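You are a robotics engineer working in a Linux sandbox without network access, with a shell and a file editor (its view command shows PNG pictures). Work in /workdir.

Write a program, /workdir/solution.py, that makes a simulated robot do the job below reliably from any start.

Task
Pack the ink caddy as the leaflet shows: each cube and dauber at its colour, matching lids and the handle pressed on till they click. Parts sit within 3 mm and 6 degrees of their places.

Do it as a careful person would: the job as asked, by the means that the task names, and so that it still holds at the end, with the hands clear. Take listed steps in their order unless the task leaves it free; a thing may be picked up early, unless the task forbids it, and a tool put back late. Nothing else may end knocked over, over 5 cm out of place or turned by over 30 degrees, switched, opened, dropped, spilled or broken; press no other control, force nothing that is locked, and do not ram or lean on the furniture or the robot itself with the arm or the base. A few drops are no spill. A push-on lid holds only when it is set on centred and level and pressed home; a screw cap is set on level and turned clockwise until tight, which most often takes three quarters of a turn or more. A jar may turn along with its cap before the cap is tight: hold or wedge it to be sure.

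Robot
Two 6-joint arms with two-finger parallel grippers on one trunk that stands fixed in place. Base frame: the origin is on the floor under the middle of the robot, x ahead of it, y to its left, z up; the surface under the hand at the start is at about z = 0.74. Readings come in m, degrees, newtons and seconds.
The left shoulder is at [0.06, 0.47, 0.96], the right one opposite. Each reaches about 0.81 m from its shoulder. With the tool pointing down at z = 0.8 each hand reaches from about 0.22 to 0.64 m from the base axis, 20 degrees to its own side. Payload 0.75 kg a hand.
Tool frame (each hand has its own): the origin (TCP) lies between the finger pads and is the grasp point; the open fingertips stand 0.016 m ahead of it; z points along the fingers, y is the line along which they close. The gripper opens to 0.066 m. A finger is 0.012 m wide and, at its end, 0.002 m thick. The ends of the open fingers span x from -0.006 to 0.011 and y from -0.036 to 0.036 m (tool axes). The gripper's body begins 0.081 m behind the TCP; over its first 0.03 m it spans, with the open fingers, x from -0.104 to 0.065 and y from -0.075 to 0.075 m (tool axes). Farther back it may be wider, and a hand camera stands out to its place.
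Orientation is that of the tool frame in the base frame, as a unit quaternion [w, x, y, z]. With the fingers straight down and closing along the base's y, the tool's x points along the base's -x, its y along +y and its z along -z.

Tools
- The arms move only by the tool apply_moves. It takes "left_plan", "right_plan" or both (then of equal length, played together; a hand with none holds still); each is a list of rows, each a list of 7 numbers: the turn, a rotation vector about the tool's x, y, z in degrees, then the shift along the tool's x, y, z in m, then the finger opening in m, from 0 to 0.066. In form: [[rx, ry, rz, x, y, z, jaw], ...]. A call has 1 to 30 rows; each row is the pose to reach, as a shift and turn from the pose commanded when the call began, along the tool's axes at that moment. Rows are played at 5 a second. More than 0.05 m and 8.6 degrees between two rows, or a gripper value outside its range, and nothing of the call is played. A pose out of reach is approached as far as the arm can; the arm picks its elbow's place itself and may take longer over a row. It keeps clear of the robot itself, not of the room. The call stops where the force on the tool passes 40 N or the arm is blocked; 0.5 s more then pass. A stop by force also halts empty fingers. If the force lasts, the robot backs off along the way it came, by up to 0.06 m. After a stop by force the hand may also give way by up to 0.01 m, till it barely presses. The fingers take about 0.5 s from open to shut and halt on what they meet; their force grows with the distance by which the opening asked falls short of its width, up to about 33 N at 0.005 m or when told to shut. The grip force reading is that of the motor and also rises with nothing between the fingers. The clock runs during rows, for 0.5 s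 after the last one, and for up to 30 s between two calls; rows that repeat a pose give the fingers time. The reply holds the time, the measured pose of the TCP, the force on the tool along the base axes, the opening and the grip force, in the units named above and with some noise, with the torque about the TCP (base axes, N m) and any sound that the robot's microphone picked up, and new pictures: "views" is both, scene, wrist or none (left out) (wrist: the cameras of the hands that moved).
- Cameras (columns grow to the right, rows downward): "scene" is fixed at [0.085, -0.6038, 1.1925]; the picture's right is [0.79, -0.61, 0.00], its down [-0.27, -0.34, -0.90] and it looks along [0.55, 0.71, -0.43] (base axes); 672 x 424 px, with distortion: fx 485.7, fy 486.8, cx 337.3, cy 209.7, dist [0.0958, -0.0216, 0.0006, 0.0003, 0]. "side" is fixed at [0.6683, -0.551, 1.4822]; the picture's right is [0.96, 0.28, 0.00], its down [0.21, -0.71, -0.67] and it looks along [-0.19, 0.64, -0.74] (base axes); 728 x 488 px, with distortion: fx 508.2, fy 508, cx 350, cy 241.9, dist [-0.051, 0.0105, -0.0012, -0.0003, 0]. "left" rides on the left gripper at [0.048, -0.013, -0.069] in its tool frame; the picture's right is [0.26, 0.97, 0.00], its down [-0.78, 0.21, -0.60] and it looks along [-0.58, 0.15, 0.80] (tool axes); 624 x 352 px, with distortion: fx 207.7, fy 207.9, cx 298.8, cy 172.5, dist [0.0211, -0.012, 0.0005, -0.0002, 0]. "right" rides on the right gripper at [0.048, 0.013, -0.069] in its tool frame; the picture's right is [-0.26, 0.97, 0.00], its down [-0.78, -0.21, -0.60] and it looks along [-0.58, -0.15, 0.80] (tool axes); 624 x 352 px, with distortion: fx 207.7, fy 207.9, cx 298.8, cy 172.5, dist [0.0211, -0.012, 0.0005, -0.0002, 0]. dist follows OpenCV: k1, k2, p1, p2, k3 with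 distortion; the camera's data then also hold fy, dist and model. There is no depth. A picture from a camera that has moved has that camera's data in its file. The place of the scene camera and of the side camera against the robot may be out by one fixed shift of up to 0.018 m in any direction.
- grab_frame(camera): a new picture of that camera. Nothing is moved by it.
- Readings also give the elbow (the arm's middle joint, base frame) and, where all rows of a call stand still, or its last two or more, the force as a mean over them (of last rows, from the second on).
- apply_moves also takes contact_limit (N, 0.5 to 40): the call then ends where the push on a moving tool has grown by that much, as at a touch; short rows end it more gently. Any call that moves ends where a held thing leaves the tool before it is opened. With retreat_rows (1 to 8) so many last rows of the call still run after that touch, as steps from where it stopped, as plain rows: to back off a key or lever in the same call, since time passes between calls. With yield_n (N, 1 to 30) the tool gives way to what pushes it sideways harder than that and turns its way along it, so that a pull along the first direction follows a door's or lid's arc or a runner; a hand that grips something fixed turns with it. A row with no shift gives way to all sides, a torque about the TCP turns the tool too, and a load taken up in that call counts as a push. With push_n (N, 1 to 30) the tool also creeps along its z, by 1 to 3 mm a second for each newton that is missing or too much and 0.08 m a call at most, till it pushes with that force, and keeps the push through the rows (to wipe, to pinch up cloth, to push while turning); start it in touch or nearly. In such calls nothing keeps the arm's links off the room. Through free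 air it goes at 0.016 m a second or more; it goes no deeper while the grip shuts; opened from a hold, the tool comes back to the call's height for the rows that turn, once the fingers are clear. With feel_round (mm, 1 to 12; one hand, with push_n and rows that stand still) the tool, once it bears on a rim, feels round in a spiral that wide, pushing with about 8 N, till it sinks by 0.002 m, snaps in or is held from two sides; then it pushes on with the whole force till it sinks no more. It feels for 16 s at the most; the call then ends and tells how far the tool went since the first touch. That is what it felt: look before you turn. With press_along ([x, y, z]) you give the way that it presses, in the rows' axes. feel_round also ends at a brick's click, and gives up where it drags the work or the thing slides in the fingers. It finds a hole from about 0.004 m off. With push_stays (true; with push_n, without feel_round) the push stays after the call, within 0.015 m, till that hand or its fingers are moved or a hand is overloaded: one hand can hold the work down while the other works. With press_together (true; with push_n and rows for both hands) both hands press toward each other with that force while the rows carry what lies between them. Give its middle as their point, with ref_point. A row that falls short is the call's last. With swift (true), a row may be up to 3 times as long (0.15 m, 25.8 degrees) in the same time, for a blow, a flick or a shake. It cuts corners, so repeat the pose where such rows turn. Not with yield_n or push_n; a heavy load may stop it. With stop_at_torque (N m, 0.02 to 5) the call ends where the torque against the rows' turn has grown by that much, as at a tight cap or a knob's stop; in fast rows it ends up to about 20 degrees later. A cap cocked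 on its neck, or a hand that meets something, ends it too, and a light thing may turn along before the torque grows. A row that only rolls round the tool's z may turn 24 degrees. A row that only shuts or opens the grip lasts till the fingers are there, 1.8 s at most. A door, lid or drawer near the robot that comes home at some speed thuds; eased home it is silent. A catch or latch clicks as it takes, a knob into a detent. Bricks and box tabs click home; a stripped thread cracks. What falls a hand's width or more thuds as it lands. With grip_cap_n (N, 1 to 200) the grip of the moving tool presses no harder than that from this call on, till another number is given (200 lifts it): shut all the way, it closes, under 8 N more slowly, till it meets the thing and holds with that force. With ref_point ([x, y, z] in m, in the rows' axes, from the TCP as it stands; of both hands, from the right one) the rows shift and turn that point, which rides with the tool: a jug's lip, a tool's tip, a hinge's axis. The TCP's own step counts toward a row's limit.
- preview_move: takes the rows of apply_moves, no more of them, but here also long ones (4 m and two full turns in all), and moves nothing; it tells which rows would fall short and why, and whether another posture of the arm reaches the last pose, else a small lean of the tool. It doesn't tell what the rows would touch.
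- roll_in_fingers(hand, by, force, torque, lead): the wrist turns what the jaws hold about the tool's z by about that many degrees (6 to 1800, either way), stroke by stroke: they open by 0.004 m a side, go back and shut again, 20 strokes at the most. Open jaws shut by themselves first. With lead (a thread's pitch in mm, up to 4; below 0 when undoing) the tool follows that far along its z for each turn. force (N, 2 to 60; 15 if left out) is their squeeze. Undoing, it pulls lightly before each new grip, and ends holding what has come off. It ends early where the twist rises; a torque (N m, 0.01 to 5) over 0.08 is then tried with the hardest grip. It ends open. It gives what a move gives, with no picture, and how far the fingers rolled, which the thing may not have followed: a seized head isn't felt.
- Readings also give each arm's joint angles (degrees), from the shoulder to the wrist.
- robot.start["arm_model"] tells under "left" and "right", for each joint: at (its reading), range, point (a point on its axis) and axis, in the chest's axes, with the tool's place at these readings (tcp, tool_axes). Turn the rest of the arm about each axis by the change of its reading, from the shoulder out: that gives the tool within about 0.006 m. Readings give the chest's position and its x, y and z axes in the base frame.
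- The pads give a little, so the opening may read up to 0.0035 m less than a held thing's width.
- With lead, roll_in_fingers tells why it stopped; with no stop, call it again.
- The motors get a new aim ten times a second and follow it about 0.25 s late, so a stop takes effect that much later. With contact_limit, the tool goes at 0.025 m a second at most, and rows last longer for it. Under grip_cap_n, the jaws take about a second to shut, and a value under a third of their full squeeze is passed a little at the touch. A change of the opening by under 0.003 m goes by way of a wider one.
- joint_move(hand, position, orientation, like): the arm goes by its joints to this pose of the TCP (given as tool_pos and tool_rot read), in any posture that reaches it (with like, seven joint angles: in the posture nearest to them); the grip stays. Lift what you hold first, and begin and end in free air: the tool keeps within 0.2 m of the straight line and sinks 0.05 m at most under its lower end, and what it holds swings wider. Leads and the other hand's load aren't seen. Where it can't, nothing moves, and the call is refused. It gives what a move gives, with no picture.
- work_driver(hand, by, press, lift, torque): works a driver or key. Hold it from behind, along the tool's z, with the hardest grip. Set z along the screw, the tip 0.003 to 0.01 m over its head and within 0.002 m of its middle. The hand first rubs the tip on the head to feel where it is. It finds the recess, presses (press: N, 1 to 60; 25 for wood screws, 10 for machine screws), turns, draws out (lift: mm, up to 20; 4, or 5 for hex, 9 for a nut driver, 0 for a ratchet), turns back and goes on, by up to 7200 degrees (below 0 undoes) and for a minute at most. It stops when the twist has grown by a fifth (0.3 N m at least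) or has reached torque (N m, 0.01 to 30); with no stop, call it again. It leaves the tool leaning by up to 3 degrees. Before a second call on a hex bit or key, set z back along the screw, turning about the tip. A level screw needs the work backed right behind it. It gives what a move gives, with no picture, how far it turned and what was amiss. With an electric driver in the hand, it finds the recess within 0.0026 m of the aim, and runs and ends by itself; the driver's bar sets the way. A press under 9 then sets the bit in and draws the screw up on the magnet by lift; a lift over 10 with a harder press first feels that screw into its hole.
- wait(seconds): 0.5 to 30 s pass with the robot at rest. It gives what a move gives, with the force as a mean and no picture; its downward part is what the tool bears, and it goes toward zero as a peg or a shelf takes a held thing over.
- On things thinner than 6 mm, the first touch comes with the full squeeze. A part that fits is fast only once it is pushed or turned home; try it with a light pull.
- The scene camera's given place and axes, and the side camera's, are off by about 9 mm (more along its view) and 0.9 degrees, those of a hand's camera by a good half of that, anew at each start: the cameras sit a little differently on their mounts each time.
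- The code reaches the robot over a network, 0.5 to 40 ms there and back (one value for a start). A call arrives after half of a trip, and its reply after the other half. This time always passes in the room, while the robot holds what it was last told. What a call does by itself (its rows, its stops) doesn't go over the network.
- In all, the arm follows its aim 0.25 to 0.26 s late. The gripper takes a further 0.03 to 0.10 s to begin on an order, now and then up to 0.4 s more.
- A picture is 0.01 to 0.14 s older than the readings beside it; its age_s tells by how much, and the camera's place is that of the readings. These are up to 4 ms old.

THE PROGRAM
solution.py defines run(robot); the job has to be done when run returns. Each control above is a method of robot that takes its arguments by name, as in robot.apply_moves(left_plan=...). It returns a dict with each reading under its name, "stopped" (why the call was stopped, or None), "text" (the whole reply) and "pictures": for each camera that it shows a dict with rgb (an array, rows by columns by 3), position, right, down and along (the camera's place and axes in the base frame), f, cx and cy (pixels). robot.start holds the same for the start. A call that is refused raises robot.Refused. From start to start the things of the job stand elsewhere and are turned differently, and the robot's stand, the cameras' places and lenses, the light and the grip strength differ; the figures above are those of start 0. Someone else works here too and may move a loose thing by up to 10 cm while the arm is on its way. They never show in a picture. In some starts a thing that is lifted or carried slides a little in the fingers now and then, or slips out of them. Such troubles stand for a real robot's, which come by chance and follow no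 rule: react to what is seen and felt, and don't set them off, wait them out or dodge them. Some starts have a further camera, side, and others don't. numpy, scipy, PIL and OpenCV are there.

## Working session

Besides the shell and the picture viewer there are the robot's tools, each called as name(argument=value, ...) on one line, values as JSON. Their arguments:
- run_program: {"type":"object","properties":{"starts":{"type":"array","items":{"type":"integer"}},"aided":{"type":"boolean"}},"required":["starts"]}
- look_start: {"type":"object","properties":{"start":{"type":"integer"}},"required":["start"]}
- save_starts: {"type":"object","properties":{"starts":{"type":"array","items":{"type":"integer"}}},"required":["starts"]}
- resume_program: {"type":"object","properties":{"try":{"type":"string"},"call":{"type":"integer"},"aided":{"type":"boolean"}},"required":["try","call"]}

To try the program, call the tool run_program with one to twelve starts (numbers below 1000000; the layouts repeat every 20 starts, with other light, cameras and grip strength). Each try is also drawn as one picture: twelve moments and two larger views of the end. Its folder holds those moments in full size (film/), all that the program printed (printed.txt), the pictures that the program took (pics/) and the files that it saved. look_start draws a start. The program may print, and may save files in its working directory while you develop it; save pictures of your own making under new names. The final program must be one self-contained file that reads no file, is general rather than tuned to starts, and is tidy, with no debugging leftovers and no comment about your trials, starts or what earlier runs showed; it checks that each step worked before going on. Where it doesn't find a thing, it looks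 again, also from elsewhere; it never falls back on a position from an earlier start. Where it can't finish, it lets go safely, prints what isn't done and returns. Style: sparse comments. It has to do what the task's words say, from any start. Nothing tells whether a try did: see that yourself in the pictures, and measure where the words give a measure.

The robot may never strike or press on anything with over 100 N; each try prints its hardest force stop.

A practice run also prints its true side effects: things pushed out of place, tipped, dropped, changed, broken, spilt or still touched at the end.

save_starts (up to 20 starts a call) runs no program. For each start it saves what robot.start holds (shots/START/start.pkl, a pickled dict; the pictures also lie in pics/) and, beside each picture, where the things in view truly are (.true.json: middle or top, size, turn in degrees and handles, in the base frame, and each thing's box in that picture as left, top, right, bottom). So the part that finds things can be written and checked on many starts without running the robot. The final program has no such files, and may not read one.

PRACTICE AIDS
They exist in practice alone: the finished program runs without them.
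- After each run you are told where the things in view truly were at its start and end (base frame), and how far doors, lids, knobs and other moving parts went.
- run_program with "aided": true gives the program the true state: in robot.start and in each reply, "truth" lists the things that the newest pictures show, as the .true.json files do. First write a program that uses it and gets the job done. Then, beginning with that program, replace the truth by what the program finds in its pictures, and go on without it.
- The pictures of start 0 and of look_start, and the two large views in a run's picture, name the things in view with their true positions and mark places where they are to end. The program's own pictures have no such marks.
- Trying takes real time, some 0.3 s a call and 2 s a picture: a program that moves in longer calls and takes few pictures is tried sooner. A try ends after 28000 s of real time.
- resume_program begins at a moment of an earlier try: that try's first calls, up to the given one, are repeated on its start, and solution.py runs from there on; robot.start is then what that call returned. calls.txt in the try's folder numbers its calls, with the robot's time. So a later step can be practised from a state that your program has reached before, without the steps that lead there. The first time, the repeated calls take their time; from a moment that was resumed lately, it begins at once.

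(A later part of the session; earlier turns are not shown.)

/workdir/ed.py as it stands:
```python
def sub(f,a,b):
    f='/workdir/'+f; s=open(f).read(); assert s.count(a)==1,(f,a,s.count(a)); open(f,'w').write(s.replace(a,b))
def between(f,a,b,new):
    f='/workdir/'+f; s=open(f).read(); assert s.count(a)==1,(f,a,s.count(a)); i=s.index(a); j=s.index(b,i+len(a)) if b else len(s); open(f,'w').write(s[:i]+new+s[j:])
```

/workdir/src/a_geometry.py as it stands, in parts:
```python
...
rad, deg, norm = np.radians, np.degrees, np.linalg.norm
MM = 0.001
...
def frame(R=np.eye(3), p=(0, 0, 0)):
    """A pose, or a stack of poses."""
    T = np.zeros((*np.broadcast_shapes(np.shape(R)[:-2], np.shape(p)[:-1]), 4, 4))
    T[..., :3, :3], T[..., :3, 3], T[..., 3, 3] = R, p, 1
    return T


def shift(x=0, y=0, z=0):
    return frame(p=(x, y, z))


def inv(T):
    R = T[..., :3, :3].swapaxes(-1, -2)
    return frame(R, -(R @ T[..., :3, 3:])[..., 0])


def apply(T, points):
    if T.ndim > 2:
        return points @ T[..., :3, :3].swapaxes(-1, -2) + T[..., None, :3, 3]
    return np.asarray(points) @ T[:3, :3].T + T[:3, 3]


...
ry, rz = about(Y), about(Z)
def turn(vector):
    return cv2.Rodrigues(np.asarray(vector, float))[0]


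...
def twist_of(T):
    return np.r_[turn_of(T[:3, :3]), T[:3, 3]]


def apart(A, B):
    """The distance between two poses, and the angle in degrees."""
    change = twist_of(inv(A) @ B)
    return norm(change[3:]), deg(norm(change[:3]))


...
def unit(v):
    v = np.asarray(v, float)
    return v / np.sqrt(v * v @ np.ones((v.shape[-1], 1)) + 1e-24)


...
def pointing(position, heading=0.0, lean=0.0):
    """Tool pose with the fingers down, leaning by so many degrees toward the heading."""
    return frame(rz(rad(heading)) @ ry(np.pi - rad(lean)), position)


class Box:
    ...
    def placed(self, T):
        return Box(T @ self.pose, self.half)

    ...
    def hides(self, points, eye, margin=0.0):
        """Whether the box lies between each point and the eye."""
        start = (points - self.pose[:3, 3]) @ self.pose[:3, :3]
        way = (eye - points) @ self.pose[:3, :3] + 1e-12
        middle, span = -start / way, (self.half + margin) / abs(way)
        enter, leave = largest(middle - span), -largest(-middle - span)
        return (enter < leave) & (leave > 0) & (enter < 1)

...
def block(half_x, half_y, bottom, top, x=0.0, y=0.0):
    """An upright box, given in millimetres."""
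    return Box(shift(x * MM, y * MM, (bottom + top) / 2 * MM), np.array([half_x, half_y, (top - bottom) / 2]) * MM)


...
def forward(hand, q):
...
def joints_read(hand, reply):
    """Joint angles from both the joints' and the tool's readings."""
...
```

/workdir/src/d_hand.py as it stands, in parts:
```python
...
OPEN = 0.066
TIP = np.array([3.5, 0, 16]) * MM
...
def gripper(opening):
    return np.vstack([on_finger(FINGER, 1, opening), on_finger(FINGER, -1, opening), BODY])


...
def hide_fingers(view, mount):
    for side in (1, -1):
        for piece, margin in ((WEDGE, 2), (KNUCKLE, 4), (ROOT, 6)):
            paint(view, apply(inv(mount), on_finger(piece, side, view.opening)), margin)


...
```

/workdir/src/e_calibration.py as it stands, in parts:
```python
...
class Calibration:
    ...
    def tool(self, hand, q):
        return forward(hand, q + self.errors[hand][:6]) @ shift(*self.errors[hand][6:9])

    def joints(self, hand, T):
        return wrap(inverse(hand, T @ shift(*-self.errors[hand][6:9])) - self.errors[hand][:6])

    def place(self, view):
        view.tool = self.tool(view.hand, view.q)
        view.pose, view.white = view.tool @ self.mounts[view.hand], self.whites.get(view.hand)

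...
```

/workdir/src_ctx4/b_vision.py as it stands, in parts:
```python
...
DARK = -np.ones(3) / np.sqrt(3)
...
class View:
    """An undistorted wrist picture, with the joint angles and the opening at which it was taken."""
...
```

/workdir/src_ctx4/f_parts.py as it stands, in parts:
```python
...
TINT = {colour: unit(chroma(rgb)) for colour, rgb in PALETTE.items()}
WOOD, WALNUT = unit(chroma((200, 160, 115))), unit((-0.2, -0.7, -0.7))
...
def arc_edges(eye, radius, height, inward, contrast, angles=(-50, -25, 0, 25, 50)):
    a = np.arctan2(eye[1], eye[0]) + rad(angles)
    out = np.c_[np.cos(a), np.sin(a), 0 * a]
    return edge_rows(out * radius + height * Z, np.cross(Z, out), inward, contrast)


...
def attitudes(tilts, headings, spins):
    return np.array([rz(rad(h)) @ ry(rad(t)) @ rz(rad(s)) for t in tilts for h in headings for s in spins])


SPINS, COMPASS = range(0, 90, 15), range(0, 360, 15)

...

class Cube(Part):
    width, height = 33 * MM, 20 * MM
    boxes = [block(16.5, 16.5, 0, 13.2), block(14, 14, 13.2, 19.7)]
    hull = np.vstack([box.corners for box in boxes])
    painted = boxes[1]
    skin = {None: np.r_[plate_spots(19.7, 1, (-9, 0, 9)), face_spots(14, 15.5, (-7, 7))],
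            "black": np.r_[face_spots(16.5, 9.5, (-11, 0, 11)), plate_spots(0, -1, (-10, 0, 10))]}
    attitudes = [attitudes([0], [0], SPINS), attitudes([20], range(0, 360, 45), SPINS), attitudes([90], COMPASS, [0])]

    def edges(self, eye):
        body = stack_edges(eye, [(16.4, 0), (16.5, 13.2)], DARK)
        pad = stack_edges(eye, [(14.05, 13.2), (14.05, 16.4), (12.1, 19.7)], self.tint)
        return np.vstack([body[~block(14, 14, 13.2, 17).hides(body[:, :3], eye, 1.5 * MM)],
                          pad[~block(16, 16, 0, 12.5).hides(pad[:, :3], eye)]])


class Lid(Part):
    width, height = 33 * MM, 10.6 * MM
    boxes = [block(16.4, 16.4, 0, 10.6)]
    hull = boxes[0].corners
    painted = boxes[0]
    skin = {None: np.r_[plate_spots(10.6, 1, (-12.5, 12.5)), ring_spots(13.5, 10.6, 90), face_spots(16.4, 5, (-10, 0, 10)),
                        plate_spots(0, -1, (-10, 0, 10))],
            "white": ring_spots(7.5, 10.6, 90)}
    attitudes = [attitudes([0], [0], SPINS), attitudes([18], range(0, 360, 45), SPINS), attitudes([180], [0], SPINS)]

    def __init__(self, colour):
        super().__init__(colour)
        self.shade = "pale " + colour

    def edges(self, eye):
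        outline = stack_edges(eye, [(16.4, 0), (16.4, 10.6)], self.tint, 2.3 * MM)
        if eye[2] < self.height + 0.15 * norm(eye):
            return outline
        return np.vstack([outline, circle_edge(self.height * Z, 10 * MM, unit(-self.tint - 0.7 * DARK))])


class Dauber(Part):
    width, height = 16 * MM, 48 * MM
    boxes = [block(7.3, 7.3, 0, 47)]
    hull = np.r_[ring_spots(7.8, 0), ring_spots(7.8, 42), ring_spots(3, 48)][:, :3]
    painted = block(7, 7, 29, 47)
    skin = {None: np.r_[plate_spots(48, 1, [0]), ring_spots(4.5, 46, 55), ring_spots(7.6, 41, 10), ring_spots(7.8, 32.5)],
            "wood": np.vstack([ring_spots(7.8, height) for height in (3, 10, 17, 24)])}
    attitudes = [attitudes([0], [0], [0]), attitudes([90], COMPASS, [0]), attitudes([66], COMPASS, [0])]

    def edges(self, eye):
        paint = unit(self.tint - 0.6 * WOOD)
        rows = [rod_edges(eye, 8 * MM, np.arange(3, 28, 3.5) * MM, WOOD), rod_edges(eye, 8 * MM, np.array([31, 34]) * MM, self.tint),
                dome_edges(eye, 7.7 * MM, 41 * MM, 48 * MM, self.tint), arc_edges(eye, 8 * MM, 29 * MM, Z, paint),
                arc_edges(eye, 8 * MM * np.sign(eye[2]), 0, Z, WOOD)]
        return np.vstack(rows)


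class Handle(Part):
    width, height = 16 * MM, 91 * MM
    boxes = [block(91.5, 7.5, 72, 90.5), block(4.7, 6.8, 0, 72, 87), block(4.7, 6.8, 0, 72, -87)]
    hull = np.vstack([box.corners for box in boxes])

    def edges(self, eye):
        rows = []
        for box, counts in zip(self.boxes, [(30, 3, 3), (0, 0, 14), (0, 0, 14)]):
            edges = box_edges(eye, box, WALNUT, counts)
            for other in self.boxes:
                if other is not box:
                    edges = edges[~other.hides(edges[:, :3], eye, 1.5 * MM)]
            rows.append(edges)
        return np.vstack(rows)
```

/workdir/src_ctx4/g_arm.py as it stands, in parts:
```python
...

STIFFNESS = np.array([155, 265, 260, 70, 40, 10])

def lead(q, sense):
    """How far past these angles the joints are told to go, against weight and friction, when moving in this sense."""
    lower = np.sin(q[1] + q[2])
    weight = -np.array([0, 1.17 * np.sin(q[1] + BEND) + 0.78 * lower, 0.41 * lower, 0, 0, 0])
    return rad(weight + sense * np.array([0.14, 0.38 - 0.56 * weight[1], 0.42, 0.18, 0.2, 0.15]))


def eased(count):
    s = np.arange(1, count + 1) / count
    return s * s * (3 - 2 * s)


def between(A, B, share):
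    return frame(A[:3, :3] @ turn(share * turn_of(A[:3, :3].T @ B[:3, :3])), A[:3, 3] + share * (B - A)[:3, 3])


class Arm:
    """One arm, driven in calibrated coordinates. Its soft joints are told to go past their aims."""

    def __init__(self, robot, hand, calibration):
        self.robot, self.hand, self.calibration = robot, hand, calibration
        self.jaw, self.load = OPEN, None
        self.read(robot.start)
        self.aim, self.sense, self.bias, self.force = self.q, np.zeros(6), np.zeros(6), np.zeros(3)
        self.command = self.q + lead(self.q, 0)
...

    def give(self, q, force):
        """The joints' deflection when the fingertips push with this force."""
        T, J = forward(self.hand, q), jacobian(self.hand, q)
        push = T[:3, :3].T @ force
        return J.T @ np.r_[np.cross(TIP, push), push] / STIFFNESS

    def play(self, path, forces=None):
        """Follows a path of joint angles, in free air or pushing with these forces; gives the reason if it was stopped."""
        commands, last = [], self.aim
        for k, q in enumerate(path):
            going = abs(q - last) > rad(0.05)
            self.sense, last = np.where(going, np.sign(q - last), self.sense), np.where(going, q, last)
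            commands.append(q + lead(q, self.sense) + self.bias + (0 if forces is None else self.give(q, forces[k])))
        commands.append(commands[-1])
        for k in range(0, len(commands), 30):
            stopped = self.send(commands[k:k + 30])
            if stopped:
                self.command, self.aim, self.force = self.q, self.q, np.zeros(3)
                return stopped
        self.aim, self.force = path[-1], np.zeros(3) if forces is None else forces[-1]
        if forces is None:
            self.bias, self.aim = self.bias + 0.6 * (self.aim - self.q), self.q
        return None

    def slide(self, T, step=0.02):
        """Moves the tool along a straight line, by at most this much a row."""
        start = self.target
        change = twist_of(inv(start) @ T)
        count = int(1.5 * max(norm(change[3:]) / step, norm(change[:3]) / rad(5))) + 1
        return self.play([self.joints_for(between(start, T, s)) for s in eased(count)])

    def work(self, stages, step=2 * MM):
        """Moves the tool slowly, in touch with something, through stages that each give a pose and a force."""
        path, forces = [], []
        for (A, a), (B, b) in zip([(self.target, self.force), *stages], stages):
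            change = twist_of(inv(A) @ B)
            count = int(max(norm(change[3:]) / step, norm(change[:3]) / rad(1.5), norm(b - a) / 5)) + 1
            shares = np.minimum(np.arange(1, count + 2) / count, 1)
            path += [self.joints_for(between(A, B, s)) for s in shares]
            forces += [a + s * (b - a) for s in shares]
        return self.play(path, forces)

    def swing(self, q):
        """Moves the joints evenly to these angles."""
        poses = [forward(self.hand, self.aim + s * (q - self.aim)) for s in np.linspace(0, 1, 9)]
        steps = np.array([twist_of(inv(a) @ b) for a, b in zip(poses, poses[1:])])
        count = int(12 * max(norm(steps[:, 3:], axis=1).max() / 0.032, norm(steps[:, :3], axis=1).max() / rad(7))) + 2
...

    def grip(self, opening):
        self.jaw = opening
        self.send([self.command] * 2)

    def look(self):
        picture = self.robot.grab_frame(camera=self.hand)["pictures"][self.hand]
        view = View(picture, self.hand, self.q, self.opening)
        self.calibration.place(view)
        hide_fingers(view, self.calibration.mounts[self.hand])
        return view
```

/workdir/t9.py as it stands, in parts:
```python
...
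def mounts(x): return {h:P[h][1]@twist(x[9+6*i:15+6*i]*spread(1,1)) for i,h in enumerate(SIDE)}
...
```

```bash
cd /workdir && python - <<'EOF'
from ed import *
f='src/f_parts.py'
between(f,'SPINS, COMPASS = range','class Cube(Part):','''SPINS, COMPASS, PITCHES = range(0, 90, 15), range(0, 360, 15), np.arange(-180, 180, 7.5)


class Part:
    """A thing to pack. Its frame has z up from the middle of its foot.

    pinch: where the fingertips go (x, z in millimetres) for a tool pitched so far from the part's axis
    depth: how far it sinks into its place
    skin: spots on its surface, by their colour
    """

    sides, clicks, pitches = 4, False, (-10, 38)

    def __init__(self, colour=None):
        self.colour, self.shade, self.tint = colour, colour, TINT.get(colour)
        self.pose = self.place = None
        self.lost, self.packed, self.setbacks = True, False, 0
        self.spins = frame(rz(np.arange(self.sides) * 2 * np.pi / self.sides))
        x, z = (np.interp(abs(PITCHES), list(self.pinch), values) * MM for values in zip(*self.pinch.values()))
        self.grasps = pointing(np.c_[x * np.sign(PITCHES), 0 * x, z], 0, PITCHES) @ shift(*-TIP)

    def __str__(self):
        return " ".join(filter(None, (self.colour, type(self).__name__.lower())))

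    @property
    def middle(self):
        return apply(self.pose, self.height / 2 * Z)

    def solids(self, pose):
        return [box.placed(pose) for box in self.boxes]

    def like(self, pose, other):
        """Of the poses that look the same as this one, the nearest to the other."""
        poses = pose @ self.spins
        return poses[(poses[:, :3, :3] * other[:3, :3]).sum((1, 2)).argmax()]

    def rests(self, spot):
        """Poses in which the part can be put down at a spot, upright or on its side."""
        turns = np.r_[attitudes([0], [0], range(0, 360 // self.sides, 30)), attitudes([90], range(0, 360, 30), [0])]
        middles = spot - np.outer(apply(frame(turns), self.hull - self.height / 2 * Z)[..., 2].min(1), Z)
        return frame(turns, middles - turns[..., 2] * self.height / 2)


''')
sub(f,'''    width, height = 33 * MM, 20 * MM
''','''    width, height, depth = 33 * MM, 20 * MM, 6 * MM
    pinch = {0: (0, 7.8), 45: (0, 11), 135: (0, 11), 180: (0, 5)}
''')
sub(f,'''                          pad[~block(16, 16, 0, 12.5).hides(pad[:, :3], eye)]])
''','''                          pad[~block(16, 16, 0, 12.5).hides(pad[:, :3], eye)]])

    def way_in(self, corner):
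        """One corner dips into the pocket and slides to its walls; then the cube is levelled."""
        def tipped(along, up, tilt):
            pivot = corner * self.width / 2
            return frame(turn(np.cross(Z, corner) * rad(tilt)), pivot + (corner * along + Z * up) * MM) @ shift(*-pivot)
        return [(tipped(-2, 10, 5), 0 * Z), (tipped(-2, 3, 5), -5 * Z), (tipped(1.5, 3, 5), 3 * corner - 6 * Z),
                (tipped(1.5, 0, 0), 3 * corner - 6 * Z), (shift(), -10 * Z)]
''')
sub(f,'''    width, height = 33 * MM, 10.6 * MM
''','''    width, height, depth, clicks = 33 * MM, 10.6 * MM, 6.5 * MM, True
    pinch = {0: (0, 2.4), 45: (0, 5.8), 135: (0, 5.8), 180: (0, 8.2)}
''')
sub(f,'''unit(-self.tint - 0.7 * DARK))])
''','''unit(-self.tint - 0.7 * DARK))])

    def way_in(self, corner):
        return [(shift(z=9 * MM), 0 * Z), (shift(), -3 * Z), (shift(), -16 * Z)]
''')
sub(f,'''    width, height = 16 * MM, 48 * MM
''','''    width, height, depth, sides = 16 * MM, 48 * MM, 12 * MM, 24
    pinch = {0: (0, 30), 30: (0.5, 30), 45: (1.5, 30), 90: (5, 26), 135: (1.5, 20), 180: (0, 18)}
''')
sub(f,'''                arc_edges(eye, 8 * MM * np.sign(eye[2]), 0, Z, WOOD)]
        return np.vstack(rows)
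''','''                arc_edges(eye, 8 * MM * np.sign(eye[2]), 0, Z, WOOD)]
        return np.vstack(rows)

    def way_in(self, corner):
        return [(shift(z=16 * MM), 0 * Z), (shift(z=8 * MM), 0 * Z), (shift(), -3 * Z)]
''')
sub(f,'''    width, height = 16 * MM, 91 * MM
''','''    width, height, depth, sides, clicks, pitches = 16 * MM, 91 * MM, 12 * MM, 2, True, (-16, 23)
    pinch = {0: (0, 77), 30: (0, 79)}
''')
sub(f,'''            rows.append(edges)
        return np.vstack(rows)
''','''            rows.append(edges)
        return np.vstack(rows)

    def way_in(self, corner):
        return [(shift(z=16 * MM), 0 * Z), (shift(z=10 * MM), -4 * Z), (shift(z=6 * MM), -10 * Z), (shift(), -10 * Z), (shift(), -21 * Z)]
''')

f='src/g_arm.py'
sub(f,'''STIFFNESS = np''','''class Setback(Exception):
    """A step did not work; the robot withdraws and tries again."""


STIFFNESS = np''')
between(f,'class Arm:','    def give(','''def arc(hand, start, end):
    """A path on which the joints turn evenly."""
    poses = [forward(hand, start + share * (end - start)) for share in np.linspace(0, 1, 9)]
    distance, angle = np.max([apart(A, B) for A, B in zip(poses, poses[1:])], 0)
    return [start + share * (end - start) for share in eased(int(12 * max(distance / 0.032, angle / 7)) + 2)]


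class Arm:
    """One arm, driven in calibrated coordinates. Its soft joints are told to go past their aims."""

    def __init__(self, robot, hand, calibration):
        self.robot, self.hand, self.calibration = robot, hand, calibration
        self.jaw, self.clicks = OPEN, 0
        self.load = self.hold = None
        self.read(robot.start)
        self.synchronise()

    def read(self, reply):
        self.q = joints_read(self.hand, reply)
        self.reply, self.opening = reply, reply[f"{self.hand}_width"]
        self.clicks += reply["text"].count("snap") - reply["text"].count("pop")

    def synchronise(self):
        """Makes the commanded pose known, which all rows refer to."""
        self.command = self.q + lead(self.q, 0)
        T = forward(self.hand, self.command)
        x, y, z, w = Rotation.from_matrix(T[:3, :3]).as_quat()
        try:
            self.read(self.robot.joint_move(hand=self.hand, position=T[:3, 3].tolist(), orientation=[w, x, y, z],
                                            like=list(self.reply[f"{self.hand}_joint angles"])))
        except self.robot.Refused:
            self.command = self.q
        self.aim, self.sense, self.bias, self.force = self.q, np.zeros(6), np.zeros(6), np.zeros(3)

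    @property
    def pose(self):
        return self.calibration.tool(self.hand, self.q)

    @property
    def target(self):
        return self.calibration.tool(self.hand, self.aim)

    def joints_for(self, T):
        return self.calibration.joints(self.hand, T)

    def outline(self):
        """Points on the gripper and its load, in the tool's frame."""
        load = [apply(self.hold, self.load.hull)] if self.load else []
        return np.vstack([gripper(max(self.jaw, self.opening)), *load])

    def send(self, commands):
        back = inv(forward(self.hand, self.command))
        steps = [twist_of(back @ forward(self.hand, command)) for command in commands]
        rows = np.array([[*deg(step[:3]), *step[3:], self.jaw] for step in steps]).tolist()
        self.read(self.robot.apply_moves(**{f"{self.hand}_plan": rows}, views="none"))
        self.command, stopped = commands[-1], self.reply["stopped"]
        if stopped:
            self.synchronise()
            raise Setback(f"the {self.hand} arm was stopped: {stopped}")

''')
between(f,'    def play(self','    def work(','''    def play(self, path, forces=None):
        """Follows a path of joint angles, in free air or pushing with these forces."""
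        commands, last = [], self.aim
        for k, q in enumerate(path):
            going = abs(q - last) > rad(0.05)
            self.sense, last = np.where(going, np.sign(q - last), self.sense), np.where(going, q, last)
            commands.append(q + lead(q, self.sense) + self.bias + (0 if forces is None else self.give(q, forces[k])))
        commands.append(commands[-1])
        for k in range(0, len(commands), 30):
            self.send(commands[k:k + 30])
        self.aim, self.force = path[-1], np.zeros(3) if forces is None else forces[-1]
        if forces is None:
            self.bias, self.aim = self.bias + 0.6 * (self.aim - self.q), self.q

    def line(self, A, B, step=0.02):
        """A straight path, with rows of at most this length."""
        distance, angle = apart(A, B)
        return [self.joints_for(between(A, B, share)) for share in eased(int(1.5 * max(distance / step, angle / 5)) + 1)]

    def slide(self, T, step=0.02):
        self.play(self.line(self.target, T, step))

    def settle(self, T):
        for _ in range(4):
            self.slide(T, 0.01)
            if norm((self.pose - T)[:2, 3]) < 0.6 * MM:
                break

''')
sub(f,'''            change = twist_of(inv(A) @ B)
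            count = int(max(norm(change[3:]) / step, norm(change[:3]) / rad(1.5), norm(b - a) / 5)) + 1
''','''            distance, angle = apart(A, B)
            count = int(max(distance / step, angle / 1.5, norm(b - a) / 5)) + 1
''')
between(f,'        return self.play(path, forces)','    def grip(','''        self.play(path, forces)

    def relax(self):
        self.work([(self.pose, 0 * Z)], 5 * MM)

''')
between(f,'    def look(self):',None,'''    def picture(self):
        return View(self.robot.grab_frame(camera=self.hand)["pictures"][self.hand], self.hand, self.q, self.opening)

    def look(self):
        view = self.picture()
        self.calibration.place(view)
        hide_fingers(view, self.calibration.mounts[self.hand])
        return view


''')
EOF
grep -h "heard" runs/01[5-8]_start0/printed.txt | cut -c1-260 | sed 's/.*\[.heard/heard/' | sort | uniq -c; grep -h "^#" runs/018_start0/printed.txt | cut -c1-250
```

```text
      1 heard: snap']
      1 heard: snap'] [([0.3, 0.085, 0.773], -90.0, 1, [0.768, 0.779]), ([0.35, 0.028, 0.756], -90.0, 0, [0.74, 0.772])]
# (0, 0, 0) [1.26 1.36 2.81] [ 0.34 -0.17 -0.05] | [2.54 0.71 1.89] [ 0.07 -0.38 -0.03] | [2.31 0.64 1.87] [-0.06 -0.28  0.09] [-0.3, 0.6, 18.5] []
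# (0, -1.5, 0) [-0.39 -1.36  3.49] [ 0.37 -0.2  -0.38] | [-2.51 -0.88 -0.53] [0.19 0.36 0.12] | [ -4.76   0.74 -10.09] [0.37 1.1  0.29] [5.3, 7.8, 15.9] ['heard: snap']
# (0, -3, 0) [ 0.49 -2.15  3.01] [ 0.18 -0.08  0.18] | [-1.16 -3.6   1.21] [-0.08  0.22  0.36] | [-1.32 -1.78 -0.1 ] [0.01 0.22 0.41] [-4.2, -2.9, 15.6] []
# (0, 1.5, 0) [-0.23  2.03  3.23] [ 0.03 -0.1   0.01] | [-1.3   1.64  0.22] [0.09 0.02 0.1 ] | [-2.35  1.24 -0.47] [0.05 0.22 0.15] [3.1, 2.6, 20.1] []
# (0, 3, 0) [-1.65  5.55  2.38] [0.34 0.17 0.12] | [0.13 4.91 0.53] [-0.04  0.1   0.22] | [0.05 4.61 0.51] [-0.04  0.26  0.23] [-4.8, -6.4, 14.6] []
# (1.5, 0, 0) [1.83 1.39 3.18] [ 0.37 -0.09 -0.04] | [1.46 1.3  0.3 ] [0.12 0.02 0.23] | [1.62 1.64 0.1 ] [ 0.07 -0.04  0.29] [3.1, 5.6, 22.2] []
# (3, 0, 0) [3.37 0.13 2.53] [ 0.01 -0.02 -0.06] | [ 3.32  1.05 -0.2 ] [ 0.42 -0.13 -0.05] | [ 3.49  1.33 -0.3 ] [ 0.39 -0.26 -0.09] [3.7, 7.9, 20.6] []
# (-1.5, 0, 0) [-0.96 -0.64  5.  ] [ 0.05 -0.15 -0.15] | [-5.16  1.44 -8.56] [0.14 0.69 0.49] | [ -5.88   1.53 -10.45] [-0.05  0.83  0.52] [3.9, 5.2, 10.2] []
# (-3, 0, 0) [-1.68  0.91  3.53] [ 0.25 -0.35 -0.15] | [-5.58  1.08 -7.36] [0.31 0.54 0.07] | [-6.84  1.56 -9.75] [0.29 0.84 0.19] [3.9, 8.8, 11.8] []
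# (0, 0, 0.7) [1.2  1.01 3.09] [ 0.25 -0.09  0.73] | [ 0.74  0.66 -0.09] [-0.22 -0.16  0.94] | [ 0.58  1.1  -0.09] [-0.17 -0.12  1.03] [0.7, 2.5, 18.6] []
# (0, 0, -0.7) [0.26 2.21 2.73] [ 0.23 -0.17 -0.82] | [-0.38  0.77 -0.29] [ 0.03  0.27 -0.55] | [-0.18  0.24 -0.27] [-0.02  0.2  -0.59] [-4.3, -4.0, 14.7] []
# (0, 0, 1.4) [-0.14  1.21  1.82] [0.26 0.03 1.67] | [-0.45  0.87 -0.44] [0.1  0.15 1.62] | [-0.29  1.09 -0.51] [0.05 0.07 1.63] [4.5, 5.9, 21.0] []
# (0, 0, -1.4) [-0.16  2.23  2.26] [ 0.3  -0.15 -1.48] | [-1.51  1.51 -1.26] [ 0.12  0.36 -1.2 ] | [-1.66  0.91 -1.56] [ 0.02  0.42 -1.15] [-2.2, -3.4, 14.7] []
# (0, 0, 0) [-0.08  0.4   1.91] [ 0.15  0.02 -0.04] | [-4.82  1.04 -8.2 ] [0.42 0.9  0.1 ] | [ -6.14   1.36 -11.7 ] [0.41 1.21 0.17] [1.5, 3.4, 9.0] []
# -2 10 [ 0.12  2.36 -0.7 ] [0.23 0.08 0.16] [1.3, 3.7, 19.4] []
# -6 10 [ 0.54  1.66 -0.75] [ 0.04 -0.14  0.06] [1.6, 2.8, 21.1] []
# -11 5 [ 1.77  0.84 -0.66] [ 0.2  -0.59 -0.03] [-2.2, -4.6, 17.4] []
# -12 10 [ 3.19  0.39 -2.36] [-0.   -0.99 -0.18] [-0.1, 1.4, 23.0] []
# -12 16 [ 2.95  2.2  -3.32] [ 0.05 -0.85  0.04] [-1.9, -0.8, 22.9] []
# -12 22 [ -2.02   3.85 -15.57] [0.48 0.27 0.15] [-0.2, 3.7, 22.7] []
# -12 26 [ -2.27   4.23 -15.57] [0.52 0.34 0.18] [1.2, 4.6, 24.9] []
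```

```bash
cd /workdir && cat > w3.py <<'EOF'
exec(open('sv.py').read())
for r in ('015','017','018'):
  for n,o,r in load(f'runs/{r}_start0/calls.pkl'):
    if isinstance(r,dict) and ('heard' in r['text'] or r.get('stopped')): print([k for k in r if not k.startswith(('left','right','chest'))], r.get('heard'), r.get('stopped'), [l for l in r['text'].split('\n') if 'heard' in l])
EOF
OMP_NUM_THREADS=1 python w3.py
```

```text
['stopped', 'text', 't', 'heard', 'truth', 'pictures'] snap None ['heard: snap']
['stopped', 'text', 't', 'heard', 'truth', 'pictures'] snap None ['heard: snap']
['stopped', 'text', 't', 'heard', 'truth', 'pictures'] pop None ['heard: pop']
```

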